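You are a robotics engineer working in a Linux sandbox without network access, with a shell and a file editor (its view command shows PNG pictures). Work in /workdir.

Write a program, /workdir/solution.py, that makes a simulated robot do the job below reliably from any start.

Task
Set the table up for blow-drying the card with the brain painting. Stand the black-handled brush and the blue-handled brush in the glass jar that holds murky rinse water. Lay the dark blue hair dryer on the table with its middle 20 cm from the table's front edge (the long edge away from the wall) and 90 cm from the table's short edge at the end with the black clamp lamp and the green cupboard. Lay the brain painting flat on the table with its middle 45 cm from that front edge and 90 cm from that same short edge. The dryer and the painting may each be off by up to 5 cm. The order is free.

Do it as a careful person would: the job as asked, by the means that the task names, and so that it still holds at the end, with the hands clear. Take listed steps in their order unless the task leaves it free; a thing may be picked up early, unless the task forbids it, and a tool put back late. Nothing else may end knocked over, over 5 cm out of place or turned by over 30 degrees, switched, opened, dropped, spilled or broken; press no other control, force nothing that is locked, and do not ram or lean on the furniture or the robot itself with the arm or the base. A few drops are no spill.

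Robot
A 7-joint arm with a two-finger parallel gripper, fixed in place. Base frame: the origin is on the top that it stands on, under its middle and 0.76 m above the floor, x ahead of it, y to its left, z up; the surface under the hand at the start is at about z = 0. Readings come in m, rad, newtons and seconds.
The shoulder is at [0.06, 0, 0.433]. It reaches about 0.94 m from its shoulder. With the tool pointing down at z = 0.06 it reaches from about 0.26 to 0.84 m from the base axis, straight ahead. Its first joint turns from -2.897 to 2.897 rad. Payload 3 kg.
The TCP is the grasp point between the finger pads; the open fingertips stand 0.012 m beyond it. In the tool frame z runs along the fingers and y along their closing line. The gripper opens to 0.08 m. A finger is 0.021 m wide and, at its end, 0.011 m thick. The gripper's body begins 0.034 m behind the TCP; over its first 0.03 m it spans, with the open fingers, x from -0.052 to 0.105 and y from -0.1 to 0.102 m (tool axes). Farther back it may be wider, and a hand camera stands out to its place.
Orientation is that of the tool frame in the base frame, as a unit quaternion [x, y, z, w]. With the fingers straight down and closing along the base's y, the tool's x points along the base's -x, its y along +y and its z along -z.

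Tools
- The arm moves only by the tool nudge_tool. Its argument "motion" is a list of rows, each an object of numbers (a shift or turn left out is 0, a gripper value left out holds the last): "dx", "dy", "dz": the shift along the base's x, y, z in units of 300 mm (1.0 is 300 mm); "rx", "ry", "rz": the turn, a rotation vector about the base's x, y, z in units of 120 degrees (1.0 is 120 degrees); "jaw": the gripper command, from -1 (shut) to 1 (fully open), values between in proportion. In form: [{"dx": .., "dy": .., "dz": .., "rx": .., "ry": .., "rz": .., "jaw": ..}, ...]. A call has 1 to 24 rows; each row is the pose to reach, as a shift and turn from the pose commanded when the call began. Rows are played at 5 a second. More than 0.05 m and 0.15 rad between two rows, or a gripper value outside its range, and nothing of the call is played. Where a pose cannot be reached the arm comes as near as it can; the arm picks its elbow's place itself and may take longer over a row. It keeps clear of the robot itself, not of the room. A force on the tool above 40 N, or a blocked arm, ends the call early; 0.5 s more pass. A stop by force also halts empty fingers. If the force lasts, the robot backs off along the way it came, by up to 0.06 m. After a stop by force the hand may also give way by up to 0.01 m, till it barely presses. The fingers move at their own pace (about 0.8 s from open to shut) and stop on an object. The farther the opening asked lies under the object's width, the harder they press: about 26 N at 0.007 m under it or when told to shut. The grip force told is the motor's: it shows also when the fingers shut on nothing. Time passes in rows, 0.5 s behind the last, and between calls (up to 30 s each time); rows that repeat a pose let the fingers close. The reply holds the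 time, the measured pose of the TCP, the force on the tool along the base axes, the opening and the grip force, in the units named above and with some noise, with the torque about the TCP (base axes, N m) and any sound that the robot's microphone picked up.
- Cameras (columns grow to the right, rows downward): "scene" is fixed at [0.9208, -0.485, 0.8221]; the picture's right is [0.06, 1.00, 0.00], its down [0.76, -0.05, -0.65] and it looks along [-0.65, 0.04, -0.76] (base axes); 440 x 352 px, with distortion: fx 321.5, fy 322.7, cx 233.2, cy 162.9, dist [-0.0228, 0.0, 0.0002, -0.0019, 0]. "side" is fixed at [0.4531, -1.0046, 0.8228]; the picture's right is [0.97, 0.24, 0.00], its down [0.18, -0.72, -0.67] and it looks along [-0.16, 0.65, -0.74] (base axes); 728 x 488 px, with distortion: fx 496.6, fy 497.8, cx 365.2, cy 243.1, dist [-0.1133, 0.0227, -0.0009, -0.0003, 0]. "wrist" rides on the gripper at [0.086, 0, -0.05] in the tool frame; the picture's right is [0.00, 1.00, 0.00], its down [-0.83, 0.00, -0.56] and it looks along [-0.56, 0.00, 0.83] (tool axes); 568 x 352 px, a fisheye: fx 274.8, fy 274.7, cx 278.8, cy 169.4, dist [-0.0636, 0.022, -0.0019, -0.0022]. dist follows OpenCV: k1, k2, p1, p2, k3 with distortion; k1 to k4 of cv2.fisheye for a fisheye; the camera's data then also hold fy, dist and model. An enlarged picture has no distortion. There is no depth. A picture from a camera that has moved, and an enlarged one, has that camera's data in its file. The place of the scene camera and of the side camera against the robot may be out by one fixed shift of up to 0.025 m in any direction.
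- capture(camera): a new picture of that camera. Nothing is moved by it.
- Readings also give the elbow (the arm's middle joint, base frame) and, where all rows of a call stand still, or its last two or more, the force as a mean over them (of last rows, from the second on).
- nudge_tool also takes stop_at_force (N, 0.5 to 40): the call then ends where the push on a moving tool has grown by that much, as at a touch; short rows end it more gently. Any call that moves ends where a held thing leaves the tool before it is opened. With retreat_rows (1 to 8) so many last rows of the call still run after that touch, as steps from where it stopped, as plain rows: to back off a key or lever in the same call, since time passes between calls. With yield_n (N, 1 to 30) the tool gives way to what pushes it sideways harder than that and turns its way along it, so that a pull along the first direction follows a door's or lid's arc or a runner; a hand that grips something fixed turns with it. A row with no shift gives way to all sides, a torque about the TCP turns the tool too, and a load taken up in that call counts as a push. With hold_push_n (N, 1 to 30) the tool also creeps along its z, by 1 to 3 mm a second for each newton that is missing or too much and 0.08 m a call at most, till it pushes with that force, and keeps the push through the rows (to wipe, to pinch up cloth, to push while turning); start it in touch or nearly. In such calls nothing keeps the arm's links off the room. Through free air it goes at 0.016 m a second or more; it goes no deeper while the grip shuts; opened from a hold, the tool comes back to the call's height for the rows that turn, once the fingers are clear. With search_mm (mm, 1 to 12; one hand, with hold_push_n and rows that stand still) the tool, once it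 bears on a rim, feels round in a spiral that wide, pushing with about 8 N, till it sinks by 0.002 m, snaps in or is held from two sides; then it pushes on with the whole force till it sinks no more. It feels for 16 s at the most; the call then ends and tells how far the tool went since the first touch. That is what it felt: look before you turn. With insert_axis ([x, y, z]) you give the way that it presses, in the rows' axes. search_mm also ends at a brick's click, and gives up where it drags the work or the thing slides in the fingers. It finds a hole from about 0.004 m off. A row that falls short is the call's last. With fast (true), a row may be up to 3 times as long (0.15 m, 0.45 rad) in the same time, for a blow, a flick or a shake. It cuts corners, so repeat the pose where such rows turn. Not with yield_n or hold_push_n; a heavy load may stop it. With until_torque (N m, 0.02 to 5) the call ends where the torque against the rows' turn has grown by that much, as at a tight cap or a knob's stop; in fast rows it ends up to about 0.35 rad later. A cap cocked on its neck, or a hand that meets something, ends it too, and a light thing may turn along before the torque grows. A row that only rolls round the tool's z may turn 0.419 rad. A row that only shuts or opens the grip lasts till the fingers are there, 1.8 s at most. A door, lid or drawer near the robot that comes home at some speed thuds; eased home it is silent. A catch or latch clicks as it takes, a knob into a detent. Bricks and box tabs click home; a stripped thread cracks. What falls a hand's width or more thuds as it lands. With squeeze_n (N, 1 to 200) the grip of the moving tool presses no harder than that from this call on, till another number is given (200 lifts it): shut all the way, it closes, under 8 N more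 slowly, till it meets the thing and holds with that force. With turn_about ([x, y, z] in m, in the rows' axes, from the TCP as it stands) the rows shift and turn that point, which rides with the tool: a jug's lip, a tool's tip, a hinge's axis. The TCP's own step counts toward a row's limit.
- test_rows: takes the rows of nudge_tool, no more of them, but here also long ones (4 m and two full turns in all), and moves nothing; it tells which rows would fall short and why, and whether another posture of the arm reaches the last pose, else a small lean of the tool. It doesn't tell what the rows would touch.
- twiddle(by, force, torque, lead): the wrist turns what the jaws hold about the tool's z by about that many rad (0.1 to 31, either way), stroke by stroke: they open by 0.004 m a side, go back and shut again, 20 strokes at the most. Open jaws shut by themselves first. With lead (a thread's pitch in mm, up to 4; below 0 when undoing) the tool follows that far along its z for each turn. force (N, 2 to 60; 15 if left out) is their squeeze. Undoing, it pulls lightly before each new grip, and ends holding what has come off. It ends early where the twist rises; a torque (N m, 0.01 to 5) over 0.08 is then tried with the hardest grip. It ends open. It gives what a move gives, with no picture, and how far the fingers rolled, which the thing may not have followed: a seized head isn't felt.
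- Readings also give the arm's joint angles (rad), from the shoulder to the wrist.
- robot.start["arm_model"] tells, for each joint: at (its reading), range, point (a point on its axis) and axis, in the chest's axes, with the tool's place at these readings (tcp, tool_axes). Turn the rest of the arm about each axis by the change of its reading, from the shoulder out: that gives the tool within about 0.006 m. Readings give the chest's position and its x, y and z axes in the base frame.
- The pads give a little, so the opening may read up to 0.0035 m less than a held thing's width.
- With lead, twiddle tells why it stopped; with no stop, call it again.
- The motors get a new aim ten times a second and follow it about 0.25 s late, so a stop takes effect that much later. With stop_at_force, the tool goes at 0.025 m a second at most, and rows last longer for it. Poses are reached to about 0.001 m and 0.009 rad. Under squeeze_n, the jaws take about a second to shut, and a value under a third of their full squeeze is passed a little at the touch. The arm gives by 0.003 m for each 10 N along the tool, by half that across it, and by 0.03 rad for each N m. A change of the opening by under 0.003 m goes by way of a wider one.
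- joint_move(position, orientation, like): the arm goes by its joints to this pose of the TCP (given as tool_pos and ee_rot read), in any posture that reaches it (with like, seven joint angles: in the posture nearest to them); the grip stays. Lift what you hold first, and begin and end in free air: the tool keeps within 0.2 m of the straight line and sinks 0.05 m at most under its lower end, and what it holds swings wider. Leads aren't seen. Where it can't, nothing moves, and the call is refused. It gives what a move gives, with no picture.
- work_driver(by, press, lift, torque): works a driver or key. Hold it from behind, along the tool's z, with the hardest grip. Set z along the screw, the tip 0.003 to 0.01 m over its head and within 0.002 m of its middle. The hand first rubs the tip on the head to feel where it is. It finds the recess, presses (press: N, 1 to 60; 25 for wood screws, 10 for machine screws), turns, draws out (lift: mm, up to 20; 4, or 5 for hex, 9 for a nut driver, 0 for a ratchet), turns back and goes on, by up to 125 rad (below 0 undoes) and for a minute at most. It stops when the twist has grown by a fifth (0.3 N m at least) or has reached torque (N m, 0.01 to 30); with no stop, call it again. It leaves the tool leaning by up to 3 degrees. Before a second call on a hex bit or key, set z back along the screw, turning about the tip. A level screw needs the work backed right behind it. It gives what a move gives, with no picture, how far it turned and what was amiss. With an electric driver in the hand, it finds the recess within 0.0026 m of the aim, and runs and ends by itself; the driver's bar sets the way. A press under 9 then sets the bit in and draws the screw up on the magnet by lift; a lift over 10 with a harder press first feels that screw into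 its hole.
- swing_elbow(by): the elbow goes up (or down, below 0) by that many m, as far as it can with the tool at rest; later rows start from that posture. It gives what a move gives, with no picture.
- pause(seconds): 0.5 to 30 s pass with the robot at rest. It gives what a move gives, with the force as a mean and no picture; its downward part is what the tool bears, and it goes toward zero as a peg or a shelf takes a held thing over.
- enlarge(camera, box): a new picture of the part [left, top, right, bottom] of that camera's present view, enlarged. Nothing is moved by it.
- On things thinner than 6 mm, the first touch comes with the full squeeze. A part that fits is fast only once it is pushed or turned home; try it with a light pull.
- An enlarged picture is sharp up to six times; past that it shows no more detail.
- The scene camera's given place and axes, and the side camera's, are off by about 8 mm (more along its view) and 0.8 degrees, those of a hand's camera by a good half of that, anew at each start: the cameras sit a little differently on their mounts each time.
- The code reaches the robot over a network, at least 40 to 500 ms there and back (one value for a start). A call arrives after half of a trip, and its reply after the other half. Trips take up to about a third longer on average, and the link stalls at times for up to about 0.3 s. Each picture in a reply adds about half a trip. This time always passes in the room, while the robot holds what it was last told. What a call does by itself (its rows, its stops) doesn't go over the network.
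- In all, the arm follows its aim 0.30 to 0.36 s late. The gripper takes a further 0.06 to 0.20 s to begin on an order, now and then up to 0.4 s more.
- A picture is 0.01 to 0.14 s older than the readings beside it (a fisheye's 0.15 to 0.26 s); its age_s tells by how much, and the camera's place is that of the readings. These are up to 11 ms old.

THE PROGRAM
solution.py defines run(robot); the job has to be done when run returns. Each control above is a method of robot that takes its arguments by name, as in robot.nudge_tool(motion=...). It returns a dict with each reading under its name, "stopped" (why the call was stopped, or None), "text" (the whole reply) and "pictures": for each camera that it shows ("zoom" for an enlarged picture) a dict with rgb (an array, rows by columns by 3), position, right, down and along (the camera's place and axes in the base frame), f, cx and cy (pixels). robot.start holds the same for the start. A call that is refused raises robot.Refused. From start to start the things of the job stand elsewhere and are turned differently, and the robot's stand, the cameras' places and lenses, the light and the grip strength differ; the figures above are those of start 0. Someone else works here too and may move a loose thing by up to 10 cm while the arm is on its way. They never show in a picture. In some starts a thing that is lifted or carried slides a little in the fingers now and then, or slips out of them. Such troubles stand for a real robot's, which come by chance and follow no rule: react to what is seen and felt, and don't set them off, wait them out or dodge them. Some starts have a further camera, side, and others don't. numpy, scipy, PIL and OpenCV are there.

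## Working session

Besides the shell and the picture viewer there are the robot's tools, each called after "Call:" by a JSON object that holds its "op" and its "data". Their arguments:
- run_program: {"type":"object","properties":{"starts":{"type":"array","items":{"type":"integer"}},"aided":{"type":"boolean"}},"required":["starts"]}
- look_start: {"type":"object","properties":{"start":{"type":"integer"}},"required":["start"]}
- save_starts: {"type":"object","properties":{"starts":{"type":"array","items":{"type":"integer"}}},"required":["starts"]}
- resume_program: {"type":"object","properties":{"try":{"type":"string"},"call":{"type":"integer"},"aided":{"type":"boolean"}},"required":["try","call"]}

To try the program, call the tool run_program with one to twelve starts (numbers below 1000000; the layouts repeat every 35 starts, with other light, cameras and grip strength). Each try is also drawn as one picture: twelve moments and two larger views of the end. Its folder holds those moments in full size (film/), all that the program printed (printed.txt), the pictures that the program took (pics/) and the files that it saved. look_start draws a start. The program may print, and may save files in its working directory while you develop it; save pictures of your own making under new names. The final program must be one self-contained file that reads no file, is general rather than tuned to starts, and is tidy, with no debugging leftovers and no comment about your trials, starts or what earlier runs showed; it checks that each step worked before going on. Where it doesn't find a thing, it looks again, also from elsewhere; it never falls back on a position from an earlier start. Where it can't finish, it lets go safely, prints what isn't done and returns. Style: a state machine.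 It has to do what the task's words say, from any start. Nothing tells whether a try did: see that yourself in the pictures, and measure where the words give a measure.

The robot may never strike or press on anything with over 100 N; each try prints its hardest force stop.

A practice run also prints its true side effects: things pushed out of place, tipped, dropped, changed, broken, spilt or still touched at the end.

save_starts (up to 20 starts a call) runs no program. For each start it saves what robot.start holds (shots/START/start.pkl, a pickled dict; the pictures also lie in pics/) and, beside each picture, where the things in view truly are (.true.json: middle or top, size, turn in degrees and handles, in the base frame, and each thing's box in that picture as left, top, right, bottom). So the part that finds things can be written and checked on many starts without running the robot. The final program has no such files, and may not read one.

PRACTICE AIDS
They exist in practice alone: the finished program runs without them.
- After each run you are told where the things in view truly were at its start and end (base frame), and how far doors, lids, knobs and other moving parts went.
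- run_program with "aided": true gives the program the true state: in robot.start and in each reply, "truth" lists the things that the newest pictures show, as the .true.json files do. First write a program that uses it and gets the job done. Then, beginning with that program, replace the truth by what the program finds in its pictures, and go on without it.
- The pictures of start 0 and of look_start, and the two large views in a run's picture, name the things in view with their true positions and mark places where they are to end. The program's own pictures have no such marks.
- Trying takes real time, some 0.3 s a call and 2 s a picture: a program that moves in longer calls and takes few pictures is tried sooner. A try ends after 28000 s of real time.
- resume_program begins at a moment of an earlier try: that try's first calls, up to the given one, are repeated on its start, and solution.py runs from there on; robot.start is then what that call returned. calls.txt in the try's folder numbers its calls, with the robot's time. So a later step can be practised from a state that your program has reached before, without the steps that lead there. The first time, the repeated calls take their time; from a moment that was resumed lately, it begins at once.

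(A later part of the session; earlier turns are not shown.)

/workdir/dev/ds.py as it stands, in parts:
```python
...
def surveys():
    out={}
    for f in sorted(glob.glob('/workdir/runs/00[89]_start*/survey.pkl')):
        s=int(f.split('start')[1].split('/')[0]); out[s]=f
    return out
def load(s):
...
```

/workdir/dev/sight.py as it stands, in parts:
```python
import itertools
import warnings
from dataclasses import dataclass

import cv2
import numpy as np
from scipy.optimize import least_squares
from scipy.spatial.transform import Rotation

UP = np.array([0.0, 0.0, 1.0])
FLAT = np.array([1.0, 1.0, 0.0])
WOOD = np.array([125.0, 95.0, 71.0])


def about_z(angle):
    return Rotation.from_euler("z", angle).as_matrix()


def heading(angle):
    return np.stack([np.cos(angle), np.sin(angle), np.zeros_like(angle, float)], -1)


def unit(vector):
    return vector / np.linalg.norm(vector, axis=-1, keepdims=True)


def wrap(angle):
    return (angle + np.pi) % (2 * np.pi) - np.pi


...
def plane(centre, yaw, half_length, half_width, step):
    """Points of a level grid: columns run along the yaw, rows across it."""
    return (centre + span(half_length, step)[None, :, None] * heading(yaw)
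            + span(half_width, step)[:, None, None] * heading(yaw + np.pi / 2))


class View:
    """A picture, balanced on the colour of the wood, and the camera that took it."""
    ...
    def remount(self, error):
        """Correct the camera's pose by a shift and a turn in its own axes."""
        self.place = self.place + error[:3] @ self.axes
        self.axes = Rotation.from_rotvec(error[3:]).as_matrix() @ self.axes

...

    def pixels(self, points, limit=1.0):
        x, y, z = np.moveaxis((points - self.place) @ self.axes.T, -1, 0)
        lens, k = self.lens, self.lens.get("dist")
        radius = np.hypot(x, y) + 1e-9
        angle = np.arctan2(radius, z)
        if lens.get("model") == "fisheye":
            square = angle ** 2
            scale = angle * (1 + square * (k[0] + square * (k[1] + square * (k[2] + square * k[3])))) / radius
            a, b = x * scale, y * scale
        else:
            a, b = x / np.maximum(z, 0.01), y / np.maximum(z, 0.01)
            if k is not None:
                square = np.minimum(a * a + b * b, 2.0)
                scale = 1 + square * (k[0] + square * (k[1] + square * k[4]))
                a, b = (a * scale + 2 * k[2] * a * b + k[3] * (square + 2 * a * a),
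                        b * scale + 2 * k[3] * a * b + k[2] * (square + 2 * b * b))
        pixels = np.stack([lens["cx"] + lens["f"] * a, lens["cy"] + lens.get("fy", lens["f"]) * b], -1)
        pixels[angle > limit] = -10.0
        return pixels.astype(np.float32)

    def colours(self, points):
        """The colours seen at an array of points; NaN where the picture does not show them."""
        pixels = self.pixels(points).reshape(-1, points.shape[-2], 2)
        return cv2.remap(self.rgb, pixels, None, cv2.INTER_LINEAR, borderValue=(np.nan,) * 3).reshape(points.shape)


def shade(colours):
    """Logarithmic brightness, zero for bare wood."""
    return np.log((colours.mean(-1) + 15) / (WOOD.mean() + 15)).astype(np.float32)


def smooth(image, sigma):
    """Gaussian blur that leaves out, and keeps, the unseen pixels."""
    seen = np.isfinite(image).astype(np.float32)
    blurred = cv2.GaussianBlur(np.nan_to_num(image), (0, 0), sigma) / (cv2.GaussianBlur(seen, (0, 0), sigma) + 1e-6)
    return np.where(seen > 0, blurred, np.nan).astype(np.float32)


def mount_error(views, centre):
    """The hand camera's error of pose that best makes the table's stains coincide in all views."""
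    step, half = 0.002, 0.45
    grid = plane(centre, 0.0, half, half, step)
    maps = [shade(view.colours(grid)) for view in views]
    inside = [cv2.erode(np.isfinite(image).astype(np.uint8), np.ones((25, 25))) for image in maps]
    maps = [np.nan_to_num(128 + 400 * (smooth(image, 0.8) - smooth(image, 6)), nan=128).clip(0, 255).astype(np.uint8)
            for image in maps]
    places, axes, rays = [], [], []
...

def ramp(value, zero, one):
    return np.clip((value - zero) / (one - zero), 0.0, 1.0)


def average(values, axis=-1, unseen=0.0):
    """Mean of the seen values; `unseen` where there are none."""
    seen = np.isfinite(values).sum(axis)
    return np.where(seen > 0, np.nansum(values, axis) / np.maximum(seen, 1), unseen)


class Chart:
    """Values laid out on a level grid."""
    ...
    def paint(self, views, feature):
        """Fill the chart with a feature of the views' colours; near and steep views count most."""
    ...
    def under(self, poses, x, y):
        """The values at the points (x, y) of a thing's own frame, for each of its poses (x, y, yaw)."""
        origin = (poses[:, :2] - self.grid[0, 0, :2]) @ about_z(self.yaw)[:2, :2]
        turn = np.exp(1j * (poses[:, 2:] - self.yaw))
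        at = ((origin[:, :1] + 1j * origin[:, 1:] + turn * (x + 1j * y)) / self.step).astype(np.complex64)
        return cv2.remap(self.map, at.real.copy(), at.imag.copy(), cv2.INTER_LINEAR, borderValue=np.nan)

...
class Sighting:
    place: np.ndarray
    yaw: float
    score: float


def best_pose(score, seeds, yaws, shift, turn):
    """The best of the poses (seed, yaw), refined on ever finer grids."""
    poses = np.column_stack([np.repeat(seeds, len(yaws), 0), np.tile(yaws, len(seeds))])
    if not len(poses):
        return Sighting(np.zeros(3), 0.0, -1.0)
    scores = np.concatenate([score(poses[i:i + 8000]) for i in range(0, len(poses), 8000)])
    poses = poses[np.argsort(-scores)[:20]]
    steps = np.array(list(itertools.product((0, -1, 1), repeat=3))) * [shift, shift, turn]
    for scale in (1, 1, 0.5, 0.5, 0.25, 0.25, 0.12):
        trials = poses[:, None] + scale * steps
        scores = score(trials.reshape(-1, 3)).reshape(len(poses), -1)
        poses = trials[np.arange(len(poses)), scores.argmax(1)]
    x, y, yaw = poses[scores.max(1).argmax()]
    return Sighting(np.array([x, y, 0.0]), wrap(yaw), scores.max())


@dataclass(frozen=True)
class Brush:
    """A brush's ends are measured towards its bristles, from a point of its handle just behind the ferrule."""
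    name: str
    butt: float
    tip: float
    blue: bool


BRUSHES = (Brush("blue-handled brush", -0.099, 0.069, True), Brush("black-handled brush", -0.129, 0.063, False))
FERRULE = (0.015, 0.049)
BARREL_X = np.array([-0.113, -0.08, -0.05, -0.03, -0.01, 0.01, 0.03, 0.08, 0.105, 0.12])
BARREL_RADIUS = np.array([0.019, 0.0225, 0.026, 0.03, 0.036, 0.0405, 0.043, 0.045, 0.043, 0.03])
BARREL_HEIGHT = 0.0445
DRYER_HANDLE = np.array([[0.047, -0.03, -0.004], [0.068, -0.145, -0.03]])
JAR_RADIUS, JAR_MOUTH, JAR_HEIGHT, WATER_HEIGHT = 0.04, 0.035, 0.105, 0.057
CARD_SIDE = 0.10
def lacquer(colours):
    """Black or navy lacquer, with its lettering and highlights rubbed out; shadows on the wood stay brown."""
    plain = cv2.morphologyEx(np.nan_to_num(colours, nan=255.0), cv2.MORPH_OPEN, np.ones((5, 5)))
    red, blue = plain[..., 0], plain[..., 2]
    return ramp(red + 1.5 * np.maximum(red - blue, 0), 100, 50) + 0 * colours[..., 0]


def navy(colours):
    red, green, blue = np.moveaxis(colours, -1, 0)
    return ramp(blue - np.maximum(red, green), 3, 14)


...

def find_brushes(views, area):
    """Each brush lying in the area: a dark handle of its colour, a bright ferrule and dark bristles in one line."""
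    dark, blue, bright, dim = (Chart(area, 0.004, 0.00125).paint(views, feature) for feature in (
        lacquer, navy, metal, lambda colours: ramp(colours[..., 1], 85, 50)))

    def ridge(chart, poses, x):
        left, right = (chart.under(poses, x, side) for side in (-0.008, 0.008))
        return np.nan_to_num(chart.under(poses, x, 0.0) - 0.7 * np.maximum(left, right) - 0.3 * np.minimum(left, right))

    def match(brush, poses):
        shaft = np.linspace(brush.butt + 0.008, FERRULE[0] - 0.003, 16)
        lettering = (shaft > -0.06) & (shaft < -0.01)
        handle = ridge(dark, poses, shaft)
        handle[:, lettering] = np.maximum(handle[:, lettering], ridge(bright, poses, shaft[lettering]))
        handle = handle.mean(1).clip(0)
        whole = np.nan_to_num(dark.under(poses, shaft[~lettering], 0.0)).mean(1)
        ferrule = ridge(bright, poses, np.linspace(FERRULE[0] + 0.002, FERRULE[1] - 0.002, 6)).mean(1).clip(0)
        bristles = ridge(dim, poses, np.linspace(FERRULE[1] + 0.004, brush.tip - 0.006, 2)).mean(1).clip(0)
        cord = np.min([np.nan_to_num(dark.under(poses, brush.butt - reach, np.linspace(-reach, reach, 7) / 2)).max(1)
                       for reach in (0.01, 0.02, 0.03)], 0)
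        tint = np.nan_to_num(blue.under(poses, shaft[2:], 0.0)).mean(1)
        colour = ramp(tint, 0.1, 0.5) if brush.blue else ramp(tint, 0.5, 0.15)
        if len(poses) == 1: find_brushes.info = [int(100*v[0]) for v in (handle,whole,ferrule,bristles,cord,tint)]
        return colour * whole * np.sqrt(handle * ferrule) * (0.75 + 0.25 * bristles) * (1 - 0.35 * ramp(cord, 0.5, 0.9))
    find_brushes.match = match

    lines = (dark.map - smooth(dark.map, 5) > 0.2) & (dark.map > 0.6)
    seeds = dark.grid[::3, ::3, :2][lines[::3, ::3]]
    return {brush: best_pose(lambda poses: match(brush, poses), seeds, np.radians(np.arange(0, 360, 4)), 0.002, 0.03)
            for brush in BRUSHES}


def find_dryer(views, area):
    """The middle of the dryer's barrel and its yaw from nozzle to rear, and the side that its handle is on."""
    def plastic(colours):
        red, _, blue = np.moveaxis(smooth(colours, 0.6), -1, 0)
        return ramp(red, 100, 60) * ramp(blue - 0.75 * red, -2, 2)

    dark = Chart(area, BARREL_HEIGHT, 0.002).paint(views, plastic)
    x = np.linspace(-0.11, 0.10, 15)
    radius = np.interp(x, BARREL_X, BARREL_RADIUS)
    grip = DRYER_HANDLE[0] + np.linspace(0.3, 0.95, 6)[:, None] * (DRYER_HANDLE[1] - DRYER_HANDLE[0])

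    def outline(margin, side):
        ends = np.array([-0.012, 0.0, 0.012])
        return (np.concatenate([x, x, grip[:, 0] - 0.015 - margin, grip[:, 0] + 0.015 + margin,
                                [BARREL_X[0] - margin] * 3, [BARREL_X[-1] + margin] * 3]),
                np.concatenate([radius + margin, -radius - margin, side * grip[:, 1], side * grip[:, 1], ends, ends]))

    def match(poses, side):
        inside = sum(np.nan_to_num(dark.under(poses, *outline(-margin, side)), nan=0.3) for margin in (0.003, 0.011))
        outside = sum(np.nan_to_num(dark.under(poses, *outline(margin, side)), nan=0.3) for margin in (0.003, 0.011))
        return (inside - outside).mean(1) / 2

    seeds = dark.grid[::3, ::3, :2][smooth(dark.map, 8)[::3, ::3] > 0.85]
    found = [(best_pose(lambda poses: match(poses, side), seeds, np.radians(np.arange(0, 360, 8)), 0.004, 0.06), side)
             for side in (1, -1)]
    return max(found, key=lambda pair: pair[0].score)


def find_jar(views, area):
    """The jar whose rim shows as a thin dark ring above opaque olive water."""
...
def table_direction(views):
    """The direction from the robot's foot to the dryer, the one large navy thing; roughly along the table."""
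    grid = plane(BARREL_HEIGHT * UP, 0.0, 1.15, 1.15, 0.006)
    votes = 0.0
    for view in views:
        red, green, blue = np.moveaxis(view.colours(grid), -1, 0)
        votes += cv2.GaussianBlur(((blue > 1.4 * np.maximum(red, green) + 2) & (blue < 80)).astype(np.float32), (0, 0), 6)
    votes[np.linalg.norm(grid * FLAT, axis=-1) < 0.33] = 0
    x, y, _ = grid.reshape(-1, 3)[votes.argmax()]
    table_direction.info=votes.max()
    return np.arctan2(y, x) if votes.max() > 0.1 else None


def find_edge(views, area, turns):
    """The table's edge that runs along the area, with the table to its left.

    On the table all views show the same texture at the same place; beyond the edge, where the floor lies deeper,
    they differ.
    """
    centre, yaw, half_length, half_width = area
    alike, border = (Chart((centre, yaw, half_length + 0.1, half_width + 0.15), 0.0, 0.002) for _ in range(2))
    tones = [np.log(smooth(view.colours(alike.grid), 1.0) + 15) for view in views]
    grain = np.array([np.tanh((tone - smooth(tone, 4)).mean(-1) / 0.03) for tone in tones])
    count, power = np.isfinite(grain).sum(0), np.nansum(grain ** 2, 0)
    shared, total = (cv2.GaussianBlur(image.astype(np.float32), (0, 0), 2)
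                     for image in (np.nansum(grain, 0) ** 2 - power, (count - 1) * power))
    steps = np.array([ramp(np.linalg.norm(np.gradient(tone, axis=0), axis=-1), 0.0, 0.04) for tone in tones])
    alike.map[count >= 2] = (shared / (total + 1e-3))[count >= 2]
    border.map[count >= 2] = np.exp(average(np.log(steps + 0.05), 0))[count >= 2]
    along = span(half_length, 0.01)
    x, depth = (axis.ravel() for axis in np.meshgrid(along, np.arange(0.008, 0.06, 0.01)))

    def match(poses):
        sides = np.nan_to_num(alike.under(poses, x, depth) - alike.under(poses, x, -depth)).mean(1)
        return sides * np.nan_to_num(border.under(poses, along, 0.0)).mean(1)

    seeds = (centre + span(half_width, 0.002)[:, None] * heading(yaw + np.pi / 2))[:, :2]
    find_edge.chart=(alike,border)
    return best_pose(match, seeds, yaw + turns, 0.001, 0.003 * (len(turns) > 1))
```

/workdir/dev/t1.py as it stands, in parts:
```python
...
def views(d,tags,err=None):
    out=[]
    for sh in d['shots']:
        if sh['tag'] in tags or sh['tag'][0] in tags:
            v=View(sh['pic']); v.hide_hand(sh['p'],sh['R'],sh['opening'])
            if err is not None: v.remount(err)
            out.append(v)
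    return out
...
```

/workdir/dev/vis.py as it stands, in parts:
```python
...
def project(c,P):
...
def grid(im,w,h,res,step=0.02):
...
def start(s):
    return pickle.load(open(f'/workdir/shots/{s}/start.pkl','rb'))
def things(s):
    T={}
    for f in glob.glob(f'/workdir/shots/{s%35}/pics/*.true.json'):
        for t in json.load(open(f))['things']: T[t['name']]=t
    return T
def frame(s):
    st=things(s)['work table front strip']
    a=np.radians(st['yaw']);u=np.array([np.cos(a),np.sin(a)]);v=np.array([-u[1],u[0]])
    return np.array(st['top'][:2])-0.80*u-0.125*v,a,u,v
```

View /workdir/start0/pics/000_side.png

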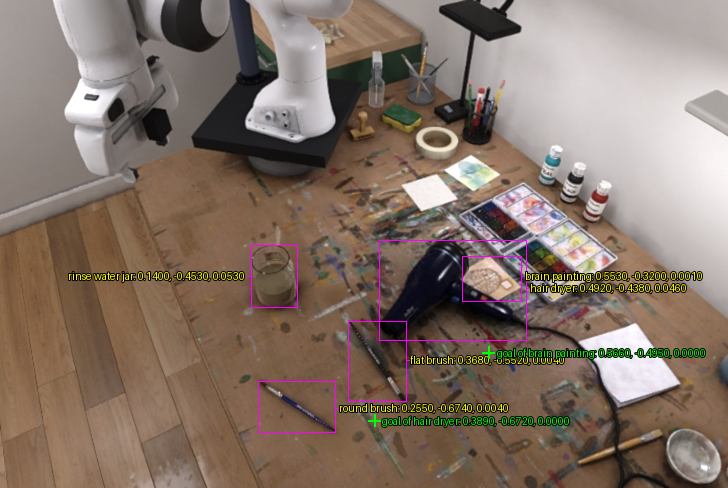

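```bash
cd /workdir; ls runs; ls shots/0 shots/0/pics; python3 -c "
import json
d=json.load(open('shots/0/pics/000_side.true.json'))
for t in (d if isinstance(d,list) else d.get('things',d)): print(t)
"; cat dev/ds.py dev/t1.py; cat dev/vis.py dev/mont.py
```

```text
003_start0
004_start0
005_start0
006_start1
006_start20
006_start3
006_start4
007_start10
007_start16
007_start22
007_start29
007_start7
008_start0
008_start2
008_start3
009_start41
009_start44
009_start46
009_start48
009_start51
009_start55
009_start56
009_start57
009_start58
shots/0:
pics
start.pkl

shots/0/pics:
000_scene.json
000_scene.png
000_scene.true.json
000_side.json
000_side.png
000_side.true.json
000_wrist.json
000_wrist.png
000_wrist.true.json
{'name': 'flat brush', 'centre': [0.368, -0.552, 0.004], 'size': [0.192, 0.008, 0.008], 'yaw': -45.0, 'tilt': 0, 'foot_top_z': [0.0, 0.008], 'box': [348, 321, 406, 401]}
{'name': 'rinse water jar', 'centre': [0.14, -0.453, 0.053], 'size': [0.08, 0.08, 0.105], 'yaw': -116.0, 'tilt': 0, 'foot_top_z': [0.0, 0.105], 'box': [251, 245, 297, 307]}
{'name': 'round brush', 'centre': [0.255, -0.674, 0.004], 'size': [0.168, 0.008, 0.008], 'yaw': 161.0, 'tilt': 0, 'foot_top_z': [0.0, 0.008], 'box': [258, 381, 335, 432]}
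{'name': 'hair dryer', 'centre': [0.492, -0.438, 0.046], 'size': [0.217, 0.234, 0.092], 'yaw': 66.0, 'tilt': 0, 'foot_top_z': [0.0, 0.092], 'handles': [[0.546, -0.393, 0.023]], 'box': [379, 240, 526, 340]}
{'name': 'work table front strip', 'top': [0.265, -0.654, 0.0], 'size': [1.52, 0.22], 'yaw': -45.0}
{'name': 'brain painting', 'centre': [0.553, -0.32, 0.001], 'corners': [[0.624, -0.317, 0.001], [0.553, -0.248, 0.001], [0.482, -0.323, 0.001], [0.553, -0.391, 0.004]], 'top_z': 0.004, 'box': [462, 256, 521, 301]}
{'name': 'paint-stained table middle', 'top': [0.438, -0.368, 0.0], 'size': [0.4, 0.34], 'yaw': -45.0}
import glob,pickle,numpy as np
def surveys():
    out={}
    for f in sorted(glob.glob('/workdir/runs/00[89]_start*/survey.pkl')):
        s=int(f.split('start')[1].split('/')[0]); out[s]=f
    return out
def load(s):
    d=pickle.load(open(surveys()[s],'rb'))
    T={t['name']:t for t in d['start']['truth']}
    for sh in d['shots']: T.update({t['name']:t for t in sh['truth']})
    d['T']=T
    st=T['work table front strip']; a=np.radians(st['yaw'])
    R=np.array([[np.cos(a),-np.sin(a),0],[np.sin(a),np.cos(a),0],[0,0,1]])
    d['yaw']=a; d['R']=R; d['o']=np.array(st['top'])-R@[0.8,0.125,0]
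    return d
import sys; sys.path.insert(0,'/workdir/dev')
import ds,mont,time
from sight import *
from PIL import Image
np.set_printoptions(precision=1,suppress=True,linewidth=150)
def views(d,tags,err=None):
    out=[]
    for sh in d['shots']:
        if sh['tag'] in tags or sh['tag'][0] in tags:
            v=View(sh['pic']); v.hide_hand(sh['p'],sh['R'],sh['opening'])
            if err is not None: v.remount(err)
            out.append(v)
    return out
def im(x): return Image.fromarray(np.nan_to_num(x).clip(0,255).astype('u1'))
if __name__=='__main__':
    errs={}
    for s in ds.surveys():
        d=ds.load(s); t=time.time()
        e=mount_error(views(d,['V']),d['R']@[0.45,-0.15,0]); i=mount_error.info
        e2=mount_error(views(d,['V0','V1','V2','V3','V4']),d['R']@[0.45,-0.15,0])
        print(s,e[:3]*1000,np.degrees(e[3:]),i[0],np.array(i[1:])*1000,'|',(e2-e)[:3]*1000,np.degrees(e2-e)[3:],mount_error.info[0],round(time.time()-t,1))
        errs[s]=e
    import pickle; pickle.dump(errs,open('/workdir/tmp/errs.pkl','wb'))
    mont.mont([im(v.rgb) for v in views(d,['V5','V6','Z6'])],'/workdir/tmp/a.png',3)
import numpy as np, cv2, json
from PIL import Image
def load(path):
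    c=json.load(open(path.replace('.png','.json')))
    c={k:(np.array(v) if isinstance(v,list) else v) for k,v in c.items()}
    c['rgb']=np.array(Image.open(path).convert('RGB'))
    return c
def project(c,P):
    P=np.asarray(P,float)-c['position']
    x,y,z=P@c['right'],P@c['down'],P@c['along']
    d=c.get('dist'); m=c.get('model')
    if m=='fisheye':
        r=np.hypot(x,y); t=np.arctan2(r,z); t2=t*t
        s=t*(1+t2*(d[0]+t2*(d[1]+t2*(d[2]+t2*d[3]))))/np.maximum(r,1e-9)
        a,b=x*s,y*s; ok=t<1.15
    else:
        ok=z>0.01; z=np.maximum(z,0.01); a,b=x/z,y/z
        if d is not None:
            r2=a*a+b*b; ok&=r2<1.5; k=1+r2*(d[0]+r2*(d[1]+r2*d[4]))
            a,b=a*k+2*d[2]*a*b+d[3]*(r2+2*a*a),b*k+d[2]*(r2+2*b*b)+2*d[3]*a*b
    u=c['cx']+c['f']*a; v=c['cy']+c.get('fy',c['f'])*b
    return np.where(ok,u,-1e4),np.where(ok,v,-1e4)
def ortho(c,centre,yaw,w,h,res,z=0):
    xs=(np.arange(int(w/res))+0.5)*res-w/2; ys=h/2-(np.arange(int(h/res))+0.5)*res
    X,Y=np.meshgrid(xs,ys); ca,sa=np.cos(yaw),np.sin(yaw)
    P=np.stack([centre[0]+ca*X-sa*Y,centre[1]+sa*X+ca*Y,np.full_like(X,z)],-1)
    u,v=project(c,P)
    return cv2.remap(c['rgb'],u.astype('f4'),v.astype('f4'),cv2.INTER_LINEAR)
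def grid(im,w,h,res,step=0.02):
    im=im.copy()
    for k in range(-50,51):
        x=int((k*step+w/2)/res); y=int((h/2-k*step)/res)
        ov=im.copy()
        cv2.line(ov,(x,0),(x,im.shape[0]),(0,255,0),1); cv2.line(ov,(0,y),(im.shape[1],y),(0,255,0),1)
        im=cv2.addWeighted(ov,0.4,im,0.6,0)
        cv2.putText(im,str(int(round(k*step*1000))),(x+2,12),0,0.4,(255,255,0)); cv2.putText(im,str(int(round(k*step*1000))),(2,y-2),0,0.4,(255,255,0))
    return im
import glob,pickle
def start(s):
    return pickle.load(open(f'/workdir/shots/{s}/start.pkl','rb'))
def things(s):
    T={}
    for f in glob.glob(f'/workdir/shots/{s%35}/pics/*.true.json'):
        for t in json.load(open(f))['things']: T[t['name']]=t
    return T
def frame(s):
    st=things(s)['work table front strip']
    a=np.radians(st['yaw']);u=np.array([np.cos(a),np.sin(a)]);v=np.array([-u[1],u[0]])
    return np.array(st['top'][:2])-0.80*u-0.125*v,a,u,v
import sys
from PIL import Image
def mont(files,out,cols=3,scale=1.0):
    ims=[f if isinstance(f,Image.Image) else Image.open(f).convert('RGB') for f in files]
    ims=[i.resize((int(i.width*scale),int(i.height*scale)),Image.LANCZOS) for i in ims]
    w=max(i.width for i in ims);h=max(i.height for i in ims)
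    M=Image.new('RGB',(w*cols,h*((len(ims)+cols-1)//cols)))
    for k,i in enumerate(ims): M.paste(i,(w*(k%cols),h*(k//cols)))
    M.save(out)
if __name__=='__main__':
    mont(sys.argv[4:],sys.argv[1],int(sys.argv[2]),float(sys.argv[3]))
```

```bash
cd /workdir; df -h . | tail -1; cat > tmp/c.py <<'E'
import sys; sys.path.insert(0,'/workdir/dev')
import vis,numpy as np
from scipy.spatial.transform import Rotation as Rot
np.set_printoptions(precision=2,suppress=True,linewidth=200)
for s in range(40):
    st=vis.start(s); o,a,u,v=vis.frame(s); T=vis.things(s)
    L=lambda p:np.array([(p[:2]-o)@u,(p[:2]-o)@v,p[2]])
    c=st['pictures']['scene']; w=st['pictures']['wrist']; R=Rot.from_quat(st['ee_rot']).as_matrix()
    j=np.array(T['rinse water jar']['centre'])
    px=vis.project({k:(np.array(x) if isinstance(x,list) else x) for k,x in c.items()},np.array([j*[1,1,0],j*[1,1,0]+[0,0,.32]]))
    print(s,'cam',L(np.array(c['position'])),c['rgb'].shape[:2],round(c['f']),'jar',L(j)[:2],np.array(px).T.astype(int).tolist(),'w',(np.array(w['position'])-st['tool_pos'])@R*100,w['rgb'].shape[:2],round(w['f']),w.get('model'),'side' in st['pictures'])
E
python3 tmp/c.py
```

```text
/dev/vda        252G  1.9G   80G   3% /
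0 cam [1.14 0.71 0.82] (352, 440) 322 jar [0.57 0.18] [[228, 145], [226, 65]] w [ 8.71 -0.02 -5.  ] (352, 568) 275 fisheye True
1 cam [1.23 0.33 0.86] (352, 440) 366 jar [0.49 0.08] [[145, 175], [122, 90]] w [ 8.55  0.03 -4.99] (352, 568) 275 fisheye True
2 cam [ 0.11 -0.18  0.89] (352, 440) 427 jar [0.41 0.06] [[236, 296], [237, 214]] w [ 8.69 -0.02 -5.01] (352, 568) 275 fisheye True
3 cam [1.23 0.66 0.86] (352, 440) 322 jar [0.53 0.06] [[199, 126], [191, 50]] w [ 8.61 -0.08 -4.99] (352, 568) 275 fisheye True
4 cam [1.41 0.34 0.75] (352, 440) 362 jar [0.44 0.24] [[175, 158], [164, 68]] w [ 8.53  0.08 -4.95] (352, 568) 275 fisheye True
5 cam [1.43 0.46 0.71] (352, 440) 342 jar [0.4  0.15] [[180, 138], [171, 53]] w [ 8.71  0.01 -4.97] (352, 568) 275 fisheye True
6 cam [ 1.07 -0.35  0.63] (352, 440) 416 jar [0.66 0.11] [[169, 231], [150, 92]] w [ 8.65  0.08 -5.01] (352, 568) 275 fisheye True
7 cam [ 0.37 -0.44  0.69] (352, 440) 377 jar [0.46 0.1 ] [[211, 279], [205, 160]] w [ 8.57 -0.02 -4.98] (352, 568) 275 fisheye True
8 cam [ 1.06 -0.11  0.9 ] (352, 440) 391 jar [0.48 0.06] [[135, 192], [102, 109]] w [ 8.73  0.05 -4.96] (352, 568) 275 fisheye True
9 cam [1.38 0.21 0.84] (352, 440) 409 jar [0.59 0.09] [[136, 200], [112, 103]] w [ 8.57  0.08 -5.01] (352, 568) 275 fisheye True
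10 cam [1.37 0.35 0.71] (352, 440) 373 jar [0.45 0.21] [[186, 168], [176, 70]] w [ 8.53 -0.07 -4.95] (352, 568) 275 fisheye True
11 cam [0.77 0.81 0.96] (352, 440) 360 jar [0.46 0.16] [[261, 124], [270, 48]] w [ 8.68  0.07 -4.98] (352, 568) 275 fisheye True
12 cam [1.15 0.45 0.94] (352, 440) 284 jar [0.41 0.16] [[210, 133], [204, 71]] w [ 8.53 -0.08 -4.98] (352, 568) 275 fisheye True
13 cam [ 0.41 -0.36  0.76] (352, 440) 361 jar [0.42 0.12] [[206, 279], [197, 180]] w [ 8.59 -0.06 -4.98] (352, 568) 275 fisheye True
14 cam [1.15 0.83 0.76] (352, 440) 338 jar [0.61 0.19] [[234, 145], [234, 57]] w [ 8.54  0.02 -4.98] (352, 568) 275 fisheye True
15 cam [1.17 0.71 0.88] (352, 440) 312 jar [0.67 0.05] [[185, 124], [172, 50]] w [ 8.71  0.01 -4.98] (352, 568) 275 fisheye True
16 cam [-0.11 -0.28  1.1 ] (352, 440) 489 jar [0.38 0.09] [[242, 284], [245, 204]] w [ 8.65 -0.08 -4.97] (352, 568) 275 fisheye True
17 cam [1.4  0.11 0.87] (352, 440) 351 jar [0.49 0.1 ] [[149, 156], [130, 76]] w [ 8.66 -0.12 -4.95] (352, 568) 275 fisheye True
18 cam [-0.03 -0.33  0.95] (352, 440) 489 jar [0.52 0.2 ] [[225, 277], [224, 175]] w [ 8.54  0.05 -5.02] (352, 568) 275 fisheye True
19 cam [-0.06 -0.15  0.69] (352, 440) 410 jar [0.41 0.06] [[258, 305], [265, 174]] w [ 8.56  0.02 -4.98] (352, 568) 275 fisheye True
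20 cam [1.35 0.15 0.91] (352, 440) 325 jar [0.52 0.17] [[165, 149], [148, 77]] w [ 8.68 -0.04 -4.97] (352, 568) 275 fisheye True
21 cam [1.32 0.61 0.7 ] (352, 440) 350 jar [0.6  0.07] [[152, 162], [134, 66]] w [ 8.55  0.09 -4.84] (352, 568) 275 fisheye True
22 cam [1.37 0.3  0.82] (352, 440) 393 jar [0.67 0.16] [[153, 195], [131, 98]] w [ 8.53 -0.05 -4.99] (352, 568) 275 fisheye True
23 cam [ 0.95 -0.3   0.81] (352, 440) 377 jar [0.6  0.08] [[170, 251], [149, 159]] w [ 8.71 -0.06 -4.98] (352, 568) 275 fisheye True
24 cam [ 0.71 -0.36  0.64] (352, 440) 420 jar [0.62 0.2 ] [[212, 262], [207, 122]] w [ 8.69 -0.09 -4.96] (352, 568) 275 fisheye True
25 cam [0.96 0.86 0.85] (352, 440) 351 jar [0.62 0.06] [[223, 137], [220, 54]] w [ 8.72  0.08 -4.98] (352, 568) 275 fisheye True
26 cam [1.36 0.5  0.92] (352, 440) 360 jar [0.57 0.16] [[206, 87], [199, 3]] w [ 8.58  0.07 -5.01] (352, 568) 275 fisheye True
27 cam [1.23 0.61 0.89] (352, 440) 293 jar [0.6  0.07] [[192, 133], [181, 66]] w [ 8.57 -0.06 -5.  ] (352, 568) 275 fisheye True
28 cam [ 0.6  -0.45  0.68] (352, 440) 365 jar [0.45 0.09] [[190, 269], [178, 152]] w [ 8.68 -0.02 -5.01] (352, 568) 275 fisheye True
29 cam [ 0.92 -0.34  0.76] (352, 440) 421 jar [0.58 0.17] [[146, 218], [118, 104]] w [ 8.57  0.04 -5.  ] (352, 568) 275 fisheye True
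30 cam [1.38 0.53 0.71] (352, 440) 344 jar [0.68 0.09] [[184, 164], [173, 69]] w [ 8.53 -0.05 -4.98] (352, 568) 275 fisheye True
31 cam [ 0.85 -0.37  0.68] (352, 440) 348 jar [0.44 0.21] [[161, 204], [142, 100]] w [ 8.65  0.08 -4.95] (352, 568) 275 fisheye True
32 cam [1.37 0.01 0.72] (352, 440) 448 jar [0.53 0.04] [[86, 203], [52, 79]] w [ 8.67  0.11 -4.99] (352, 568) 275 fisheye True
33 cam [ 0.39 -0.19  0.88] (352, 440) 338 jar [0.48 0.1 ] [[228, 298], [227, 237]] w [ 8.54  0.09 -4.97] (352, 568) 275 fisheye True
34 cam [1.69 0.53 0.99] (352, 440) 438 jar [0.4  0.18] [[197, 142], [192, 64]] w [ 8.54  0.   -4.97] (352, 568) 275 fisheye True
35 cam [1.61 0.12 0.91] (352, 440) 489 jar [0.57 0.18] [[150, 202], [137, 102]] w [ 8.53  0.04 -4.94] (352, 568) 275 fisheye True
36 cam [1.29 0.56 0.74] (352, 440) 336 jar [0.49 0.08] [[168, 151], [154, 63]] w [ 8.52 -0.01 -4.98] (352, 568) 275 fisheye True
37 cam [1.3  0.55 0.89] (352, 440) 332 jar [0.41 0.06] [[227, 130], [226, 58]] w [ 8.55  0.12 -4.98] (352, 568) 275 fisheye True
38 cam [1.45 0.42 0.72] (352, 440) 357 jar [0.53 0.06] [[137, 159], [117, 67]] w [ 8.6  -0.1  -4.95] (352, 568) 275 fisheye True
39 cam [ 0.15 -0.55  1.02] (352, 440) 489 jar [0.44 0.24] [[207, 257], [203, 164]] w [ 8.57 -0.07 -4.94] (352, 568) 275 fisheye True
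```

```bash
cd /workdir; cp dev/sight.py tmp/sight_v1.py; python3 - <<'E'
import re
s=open('dev/sight.py').read()

s=s.replace('''import itertools
import warnings
from dataclasses import dataclass

import cv2
import numpy as np
from scipy.optimize import least_squares
from scipy.spatial.transform import Rotation
''','''import itertools
from dataclasses import dataclass
from enum import Enum, auto

import cv2
import numpy as np
from scipy.optimize import least_squares
from scipy.spatial.distance import cdist
from scipy.spatial.transform import Rotation
''')
s=s.replace('''def about_z(angle):
    return Rotation.from_euler("z", angle).as_matrix()
''','''def about_z(angle):
    return Rotation.from_rotvec(np.multiply.outer(angle, UP)).as_matrix()
''')
s=s.replace('''    def pixels(self, points, limit=1.0):''','''    def hide(self, spheres):
        for centre, radius in zip(spheres[:, :3], spheres[:, 3]):
            ray = unit(centre - self.place)
            across = unit(np.cross(ray, self.axes[0]))
            pixels = self.pixels(centre + radius * heading(CIRCLE) @ [across, np.cross(ray, across), ray], limit=1.3)
            if (pixels != UNSEEN).all():
                cv2.fillConvexPoly(self.rgb, pixels.astype(np.int32), (np.nan,) * 3)

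    def reframe(self, origin, axes):
        """Express the camera's pose in another frame."""
        self.place, self.axes = (self.place - origin) @ axes, self.axes @ axes

    def pixels(self, points, limit=1.0):''')
s=s.replace("pixels[angle > limit] = -10.0","pixels[angle > limit] = UNSEEN")
s=s.replace('''WOOD = np.array([125.0, 95.0, 71.0])
''','''CIRCLE = np.radians(np.arange(0, 360, 15))
WOOD = np.array([125.0, 95.0, 71.0])
UNSEEN = -1000.0
''')
s=s.replace('''    def colours(self, points):
        """The colours seen at an array of points; NaN where the picture does not show them."""
        pixels = self.pixels(points).reshape(-1, points.shape[-2], 2)
        return cv2.remap(self.rgb, pixels, None, cv2.INTER_LINEAR, borderValue=(np.nan,) * 3).reshape(points.shape)
''','''    def sample(self, image, points):
        """The values of an image, laid over the picture, at a table of points; NaN where they are not in it."""
        return cv2.remap(image, self.pixels(points), None, cv2.INTER_LINEAR, borderValue=(np.nan,) * 3)

    def colours(self, points):
        return self.sample(self.rgb, points)
''')
a=s.index('def best_pose'); b=s.index('@dataclass(frozen=True)')
s=s[:a]+'''def best_fit(score, trials, steps):
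    """The best of the trials, refined on ever finer grids, and its score."""
    scores = np.concatenate([score(trials[i:i + 8000]) for i in range(0, len(trials), 8000)])
    best = trials[np.argsort(-scores)[:20]]
    steps = np.array(list(itertools.product((0, -1, 1), repeat=len(steps)))) * steps
    for scale in (1, 1, 0.5, 0.5, 0.25, 0.25, 0.12):
        trials = best[:, None] + scale * steps
        scores = score(trials.reshape(-1, best.shape[1])).reshape(len(best), -1)
        best = trials[np.arange(len(best)), scores.argmax(1)]
    return best[scores.max(1).argmax()], scores.max()


def best_pose(score, seeds, yaws, shift, turn):
    if not len(seeds):
        return Sighting(np.zeros(3), 0.0, 0.0)
    poses = np.column_stack([np.repeat(seeds, len(yaws), 0), np.tile(yaws, len(seeds))])
    (x, y, yaw), best = best_fit(score, poses, (shift, shift, turn))
    return Sighting(np.array([x, y, 0.0]), wrap(yaw), best)


'''+s[b:]
open('dev/sight.py','w').write(s)
E
cat > dev/t10.py <<'E'
# scene camera calibration against wrist views
import sys; sys.path.insert(0,'/workdir/dev')
from t1 import *
import pickle
errs=pickle.load(open('/workdir/tmp/errs.pkl','rb'))
def scene_error(view, refs, centre):
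    step, half = 0.002, 0.45
    area=(centre,0.0,half,half)
    def grain(colours):
        level=shade(colours); return smooth(level,1.2)-smooth(level,6)
    A=Chart(area,0,step).paint(refs,grain); grid=A.grid
    error=np.zeros(6); place,axes=view.place.copy(),view.axes.copy()
    B=Chart(area,0,step).paint([view],grain)
    maps=[np.nan_to_num(128+400*c.map,nan=128).clip(0,255).astype('u1') for c in (A,B)]
    inside=cv2.erode(np.isfinite(A.map+B.map).astype('u1'),np.ones((25,25)))
    marks=cv2.goodFeaturesToTrack(maps[0],400,0.02,10,mask=inside)
    found,tr,res=cv2.calcOpticalFlowPyrLK(maps[0],maps[1],marks,None,winSize=(21,21),maxLevel=3)
    good=(tr[:,0]>0)&(res[:,0]<14)&(np.linalg.norm(found-marks,axis=-1)[:,0]<30)
    P=grid[0,0]+np.column_stack([marks[good,0]*step,np.zeros(good.sum())])
    rays=(grid[0,0]+np.column_stack([found[good,0]*step,np.zeros(good.sum())])-place)@axes.T
    def gaps(e):
        o=place+e[:3]@axes; r=rays@Rotation.from_rotvec(e[3:]).as_matrix()@axes
        return np.append((o-r*(o[2]/r[:,2:])-P)[:,:2],0.05*e)
    for sc in (0.01,0.003,0.001): error=least_squares(gaps,error,loss='cauchy',f_scale=sc).x
    g=np.linalg.norm(gaps(error)[:-6].reshape(-1,2),axis=1)
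    return error,good.sum(),(g<0.002).sum(),np.median(np.abs(gaps(0*error)))
for s in ds.surveys():
    d=ds.load(s); refs=views(d,['V'],errs[s]); c=d['o']+d['R']@[0.7,0.25,0]
    for cam in ['scene','side']:
        if cam not in d['start']['pictures']: continue
        v=View(d['start']['pictures'][cam]); t=time.time()
        e,n,k,g0=scene_error(v,refs,c); v.remount(e)
        jar=np.array(d['T']['rinse water jar']['centre'])*FLAT
        j=find_jar([v],(jar,0,0.12,0.12))
        print(s,cam,e[:3]*1000,np.degrees(e[3:]),n,k,round(g0*1000,1),'jar',(j.place-jar)[:2]*1000,round(j.score,2),round(time.time()-t,1))
E
python3 dev/t10.py
```

```text
0 scene [12.3  4.6 15.6] [0.4 0.  0.3] 219 204 11.5 jar [60.8  4.7] 0.01 1.0
0 side [ 4.3 -0.8 13.4] [-0.  -0.3  0.1] 240 220 6.6 jar [-1.3  0.2] 0.7 1.2
2 scene [3.7 3.8 5.6] [-0.3 -0.3 -0.9] 150 148 6.4 jar [-0.4  0. ] 0.87 0.9
2 side [-3.2  7.5  9.6] [ 0.1  0.3 -0.4] 190 173 6.1 jar [0.  0.9] 0.17 1.0
3 scene [ 1.4  7.8 22.6] [-1.1 -0.3  0.1] 228 221 13.8 jar [ 1.3 -1.5] 0.15 1.3
3 side [-0.1 10.1 16.6] [-0.2 -0.8  0.1] 234 230 10.1 jar [ 0.  -0.9] 0.62 1.1
41 scene [ -7.8   4.  -12.7] [ 0.3 -0.8 -0.5] 223 212 10.5 jar [-1.5  0. ] 0.11 1.3
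41 side [ 2.2  3.9 14.7] [ 0.5 -0.4 -0.1] 224 217 8.7 jar [-1.5  0.2] 0.7 1.0
44 scene [14.5  2.9 25.2] [ 0.4 -0.5  0.4] 185 179 15.1 jar [1.3 0.2] 0.74 1.1
44 side [ 2.4  8.8 11.1] [ 0.2 -0.2  0.1] 217 207 12.3 jar [1.3 0.6] 0.82 1.1
46 scene [4.1 7.  7.3] [-0.6 -0.8  0.2] 217 208 15.9 jar [0.4 0. ] 0.72 0.9
46 side [ 4.1 11.8  1. ] [-0.2 -0.4  0.1] 226 213 7.5 jar [0.6 0.4] 0.72 0.9
48 scene [3.  5.9 4.7] [-0.2 -0.6  0.3] 219 210 8.4 jar [1.7 0. ] 0.44 0.8
48 side [13.1  7.2  7.7] [0.3 0.1 0.1] 204 198 10.4 jar [1.3 0. ] 0.77 1.0
51 scene [-1.1  8.3 16.3] [ 0.4 -0.3  0.3] 178 167 9.3 jar [ 1.3 -0.4] 0.28 1.0
51 side [ 1.2  8.8 22.3] [ 0.2 -0.5 -0.6] 182 172 8.1 jar [ 0.2 -0.2] 0.29 0.9
55 scene [-4.4 -2.8 22.7] [0.2 0.9 0.3] 232 225 15.3 jar [-0.2 -2.8] 0.09 1.0
55 side [-10.8   9.8   6.3] [-0.  -0.2  0.3] 262 254 6.6 jar [-1.5 -1.5] 0.88 0.9
56 scene [ 4.2 11.3  0.7] [-0.3  0.   0.4] 144 137 6.7 jar [-1.5 -0.2] 0.22 0.6
56 side [ 4.4 10.3 -8.2] [-0.3 -0.1 -0.4] 148 142 5.6 jar [-1.1 -1.1] 0.23 0.7
57 scene [-6.9  5.9  1.3] [-0.4 -0.1  0.2] 256 248 2.7 jar [ 0.  -1.1] 0.72 0.8
57 side [-9.4  8.6 12.3] [ 0.3 -0.2 -0.5] 232 223 11.7 jar [ 0.  -1.3] 0.68 1.0
58 scene [-2.  -7.1 24.3] [ 0.1 -0.4 -0. ] 282 274 6.4 jar [-1.3  0. ] 0.85 0.7
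58 side [ 4.4 11.   8.2] [ 0.2 -0.4 -0.2] 255 247 13.3 jar [-0.6  0. ] 0.72 0.9
```

```bash
cd /workdir; python3 - <<'E'
s=open('dev/sight.py').read()
a=s.index('def mount_error'); b=s.index('def ramp(')
s=s[:a]+'''def camera_error(views, centre, trusted=()):
    """The error of pose, common to the views, that best makes the table's stains coincide in all and trusted ones."""
    step, half = 0.002, 0.45
    grid = plane(centre, 0.0, half, half, step)
    everyone = [*views, *trusted]
    maps = [shade(view.colours(grid)) for view in everyone]
    inside = [cv2.erode(np.isfinite(image).astype(np.uint8), np.ones((25, 25))) for image in maps]
    maps = [np.nan_to_num(128 + 400 * (smooth(image, 1) - smooth(image, 6)), nan=128).clip(0, 255).astype(np.uint8)
            for image in maps]
    matches = []
    for a, b in itertools.combinations(range(len(everyone)), 2):
        marks = cv2.goodFeaturesToTrack(maps[a], 150, 0.02, 10, mask=inside[a] & inside[b])
        if a >= len(views) or marks is None:
            continue
        found, tracked, residue = cv2.calcOpticalFlowPyrLK(maps[a], maps[b], marks, None, winSize=(21, 21), maxLevel=3)
        good = (tracked[:, 0] > 0) & (residue[:, 0] < 13) & (np.linalg.norm(found - marks, axis=-1)[:, 0] < 30)
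        matches += [((a, b), np.column_stack([pair * step, [0, 0]])) for pair in np.hstack([marks, found])[good]]
    if len(matches) < 60:
        return None
    seen_by, stains = (np.array(column) for column in zip(*matches))
    places, axes = (np.array([getattr(view, name) for view in everyone])[seen_by] for name in ("place", "axes"))
    rays = np.einsum("npij,npj->npi", axes, grid[0, 0] + stains - places)
    suspect = seen_by[..., None] < len(views)

    def gaps(error):
        origin = places + suspect * (error[:3] @ axes)
        ray = np.einsum("npi,npij->npj", np.where(suspect, rays @ Rotation.from_rotvec(error[3:]).as_matrix(), rays), axes)
        hit = origin - ray * (origin[..., 2:] / ray[..., 2:])
        return np.append((hit[:, 0] - hit[:, 1])[:, :2], 0.1 * error)

    fit = least_squares(gaps, np.zeros(6))
    for scale in (0.01, 0.003, 0.001):
        fit = least_squares(gaps, fit.x, loss="cauchy", f_scale=scale)
    return fit.x if np.median(np.abs(fit.fun)) < 0.001 else None


'''+s[b:]
s=s.replace("    table_direction.info=votes.max()\n","").replace("    find_edge.chart=(alike,border)\n","")
s=s.replace("        if len(poses) == 1: find_brushes.info = [int(100*v[0]) for v in (handle,whole,ferrule,bristles,cord,tint)]\n","").replace("    find_brushes.match = match\n","")
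s=s.replace("def find_brushes(views, area):","def find_brushes(views, area, brushes):").replace("            for brush in BRUSHES}","            for brush in brushes}")
s=s.replace('''def find_dryer(views, area):''','''def find_standing(views, jar):
    """For each brush, the foot and direction of a handle of its colour that all views show rising out of the jar."""
    maps = [(lacquer(view.rgb), navy(view.rgb)) for view in views]

    def axis(trials):
        foot = jar + np.column_stack([trials[:, :2], np.full(len(trials), 0.008)])
        return foot, unit(jar + np.column_stack([trials[:, 2:], np.full(len(trials), JAR_HEIGHT)]) - foot)

    def match(brush, trials):
        foot, direction = axis(trials)
        handle = foot[:, None] + np.linspace(0.08, brush.length - 0.01, 12)[:, None] * direction[:, None]
        lines, tints = [], []
        for view, (dark, blue) in zip(views, maps):
            across = 0.007 * unit(np.cross(direction, handle[:, 6] - view.place))[:, None]
            left, middle, right = (view.sample(dark, handle + side * across) for side in (-1, 0, 1))
            lines.append(np.nan_to_num(middle - (left + right) / 2).mean(1).clip(0))
            tints.append(average(view.sample(blue, handle)))
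        inside = np.linalg.norm(trials.reshape(-1, 2, 2), axis=-1).max(1) < JAR_MOUTH
        return inside * np.sqrt(np.min(lines, 0) * np.mean(lines, 0)) * brush.resembles(np.mean(tints, 0))

    feet, mouths = (plane(0.0, 0.0, JAR_MOUTH, JAR_MOUTH, step)[..., :2].reshape(-1, 2) for step in (0.011, 0.003))
    trials = np.hstack([np.repeat(feet, len(mouths), 0), np.tile(mouths, (len(feet), 1))])
    fits = {brush: best_fit(lambda some: match(brush, some), trials, (0.006, 0.006, 0.002, 0.002)) for brush in BRUSHES}
    return {brush: (*np.concatenate(axis(best[None])), score) for brush, (best, score) in fits.items()}


def find_dryer(views, area):''')
s=s.replace('''    blue: bool

''','''    blue: bool

    @property
    def length(self):
        return self.tip - self.butt

    def resembles(self, tint):
        return ramp(tint, 0.1, 0.5) if self.blue else ramp(tint, 0.5, 0.15)

''',1)
s=s.replace('''        tint = np.nan_to_num(blue.under(poses, shaft[2:], 0.0)).mean(1)
        colour = ramp(tint, 0.1, 0.5) if brush.blue else ramp(tint, 0.5, 0.15)
''','''        colour = brush.resembles(np.nan_to_num(blue.under(poses, shaft[2:], 0.0)).mean(1))
''')
s=s.replace('''    yaw: float
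    score: float
''','''    yaw: float
    score: float
    side: int = 1
''')
s=s.replace('''    """The middle of the dryer's barrel and its yaw from nozzle to rear, and the side that its handle is on."""''','''    """The middle of the dryer's barrel, its yaw from nozzle to rear, and the side that its handle is on."""''')
s=s.replace('''    found = [(best_pose(lambda poses: match(poses, side), seeds, np.radians(np.arange(0, 360, 8)), 0.004, 0.06), side)
             for side in (1, -1)]
    return max(found, key=lambda pair: pair[0].score)
''','''    yaws = np.radians(np.arange(0, 360, 8))
    return max((replace(best_pose(lambda poses: match(poses, side), seeds, yaws, 0.004, 0.06), side=side)
                for side in (1, -1)), key=lambda sighting: sighting.score)
''').replace("from dataclasses import dataclass","from dataclasses import dataclass, replace")
open('dev/sight.py','w').write(s)
E
cat > dev/t10.py <<'E'
import sys; sys.path.insert(0,'/workdir/dev')
from t1 import *
import pickle
errs=pickle.load(open('/workdir/tmp/errs.pkl','rb'))
for s in ds.surveys():
    d=ds.load(s); t=time.time()
    e=camera_error(views(d,['V0','V1','V2','V3','V4']),d['R']@[0.4,-0.2,0]); t1=time.time()-t
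    refs=views(d,['V0','V1','V2','V3','V4'],e); c=d['o']+d['R']@[0.7,0.25,0]
    v=View(d['start']['pictures']['scene']); t=time.time()
    e2=camera_error([v],c,refs); v.remount(e2)
    jar=np.array(d['T']['rinse water jar']['centre'])*FLAT
    j=find_jar([v],(jar,0,0.12,0.12))
    print(s,(e-errs[s])[:3]*1000,np.degrees(e-errs[s])[3:],round(t1,1),'|',e2[:3]*1000,np.degrees(e2[3:]),'jar',(j.place-jar)[:2]*1000,round(j.score,2),round(time.time()-t,1))
E
python3 dev/t10.py
```

```text
0 [-0.1  0.4 -0.1] [-0. -0. -0.] 0.7 | [11.9  4.3 15.5] [ 0.4 -0.   0.3] jar [60.9  7.3] 0.01 0.8
2 [ 0.2  0.2 -0.3] [-0.  0.  0.] 0.5 | [3.2 3.6 4.8] [-0.3 -0.3 -0.9] jar [-1.1  0. ] 0.88 0.5
3 [-0.   0.2 -0. ] [-0. -0.  0.] 0.6 | [ 1.2  7.2 22.7] [-1.  -0.3  0.1] jar [ 0.6 -1.5] 0.15 0.6
41 [ 0.2  0.3 -0.3] [-0.  0.  0.] 0.6 | [ -6.8   4.5 -13.5] [ 0.3 -0.7 -0.5] jar [-1.5  0. ] 0.11 0.6
44 [-0.1  0.2 -0. ] [-0. -0. -0.] 0.6 | [14.9  2.3 24.5] [ 0.4 -0.5  0.4] jar [1.3 0.2] 0.75 0.7
46 [-0.2  0.2 -0.2] [-0. -0. -0.] 0.6 | [4.  7.5 7.1] [-0.6 -0.9  0.1] jar [0.2 0. ] 0.73 0.7
48 [-0.   0.3 -0.1] [-0. -0. -0.] 0.7 | [2.2 6.1 4.3] [-0.3 -0.6  0.3] jar [1.7 0. ] 0.44 0.7
51 [ 0.2  0.5 -0.1] [-0.1  0.  -0. ] 0.5 | [-0.5 10.  15.4] [ 0.3 -0.3  0.3] jar [ 0.9 -0.9] 0.29 0.5
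55 [ 0.   0.1 -0.1] [-0. -0. -0.] 0.7 | [-5.6 -3.2 23.3] [0.2 0.8 0.3] jar [-1.5 -1.5] 0.1 0.6
56 [ 0.3  0.2 -0.6] [-0.  0. -0.] 0.4 | [ 6.  11.  -0.7] [-0.3  0.1  0.4] jar [-1.5 -1.3] 0.21 0.6
57 [0.1 0.4 0.1] [-0.  0.  0.] 0.7 | [-7.6  6.4  1.1] [-0.5 -0.1  0.2] jar [ 0.  -0.9] 0.72 0.5
58 [-0.1  0.1 -0.3] [-0. -0.  0.] 0.5 | [-2.2 -6.1 24.6] [-0.  -0.4 -0. ] jar [-1.3 -0.2] 0.85 0.5
```

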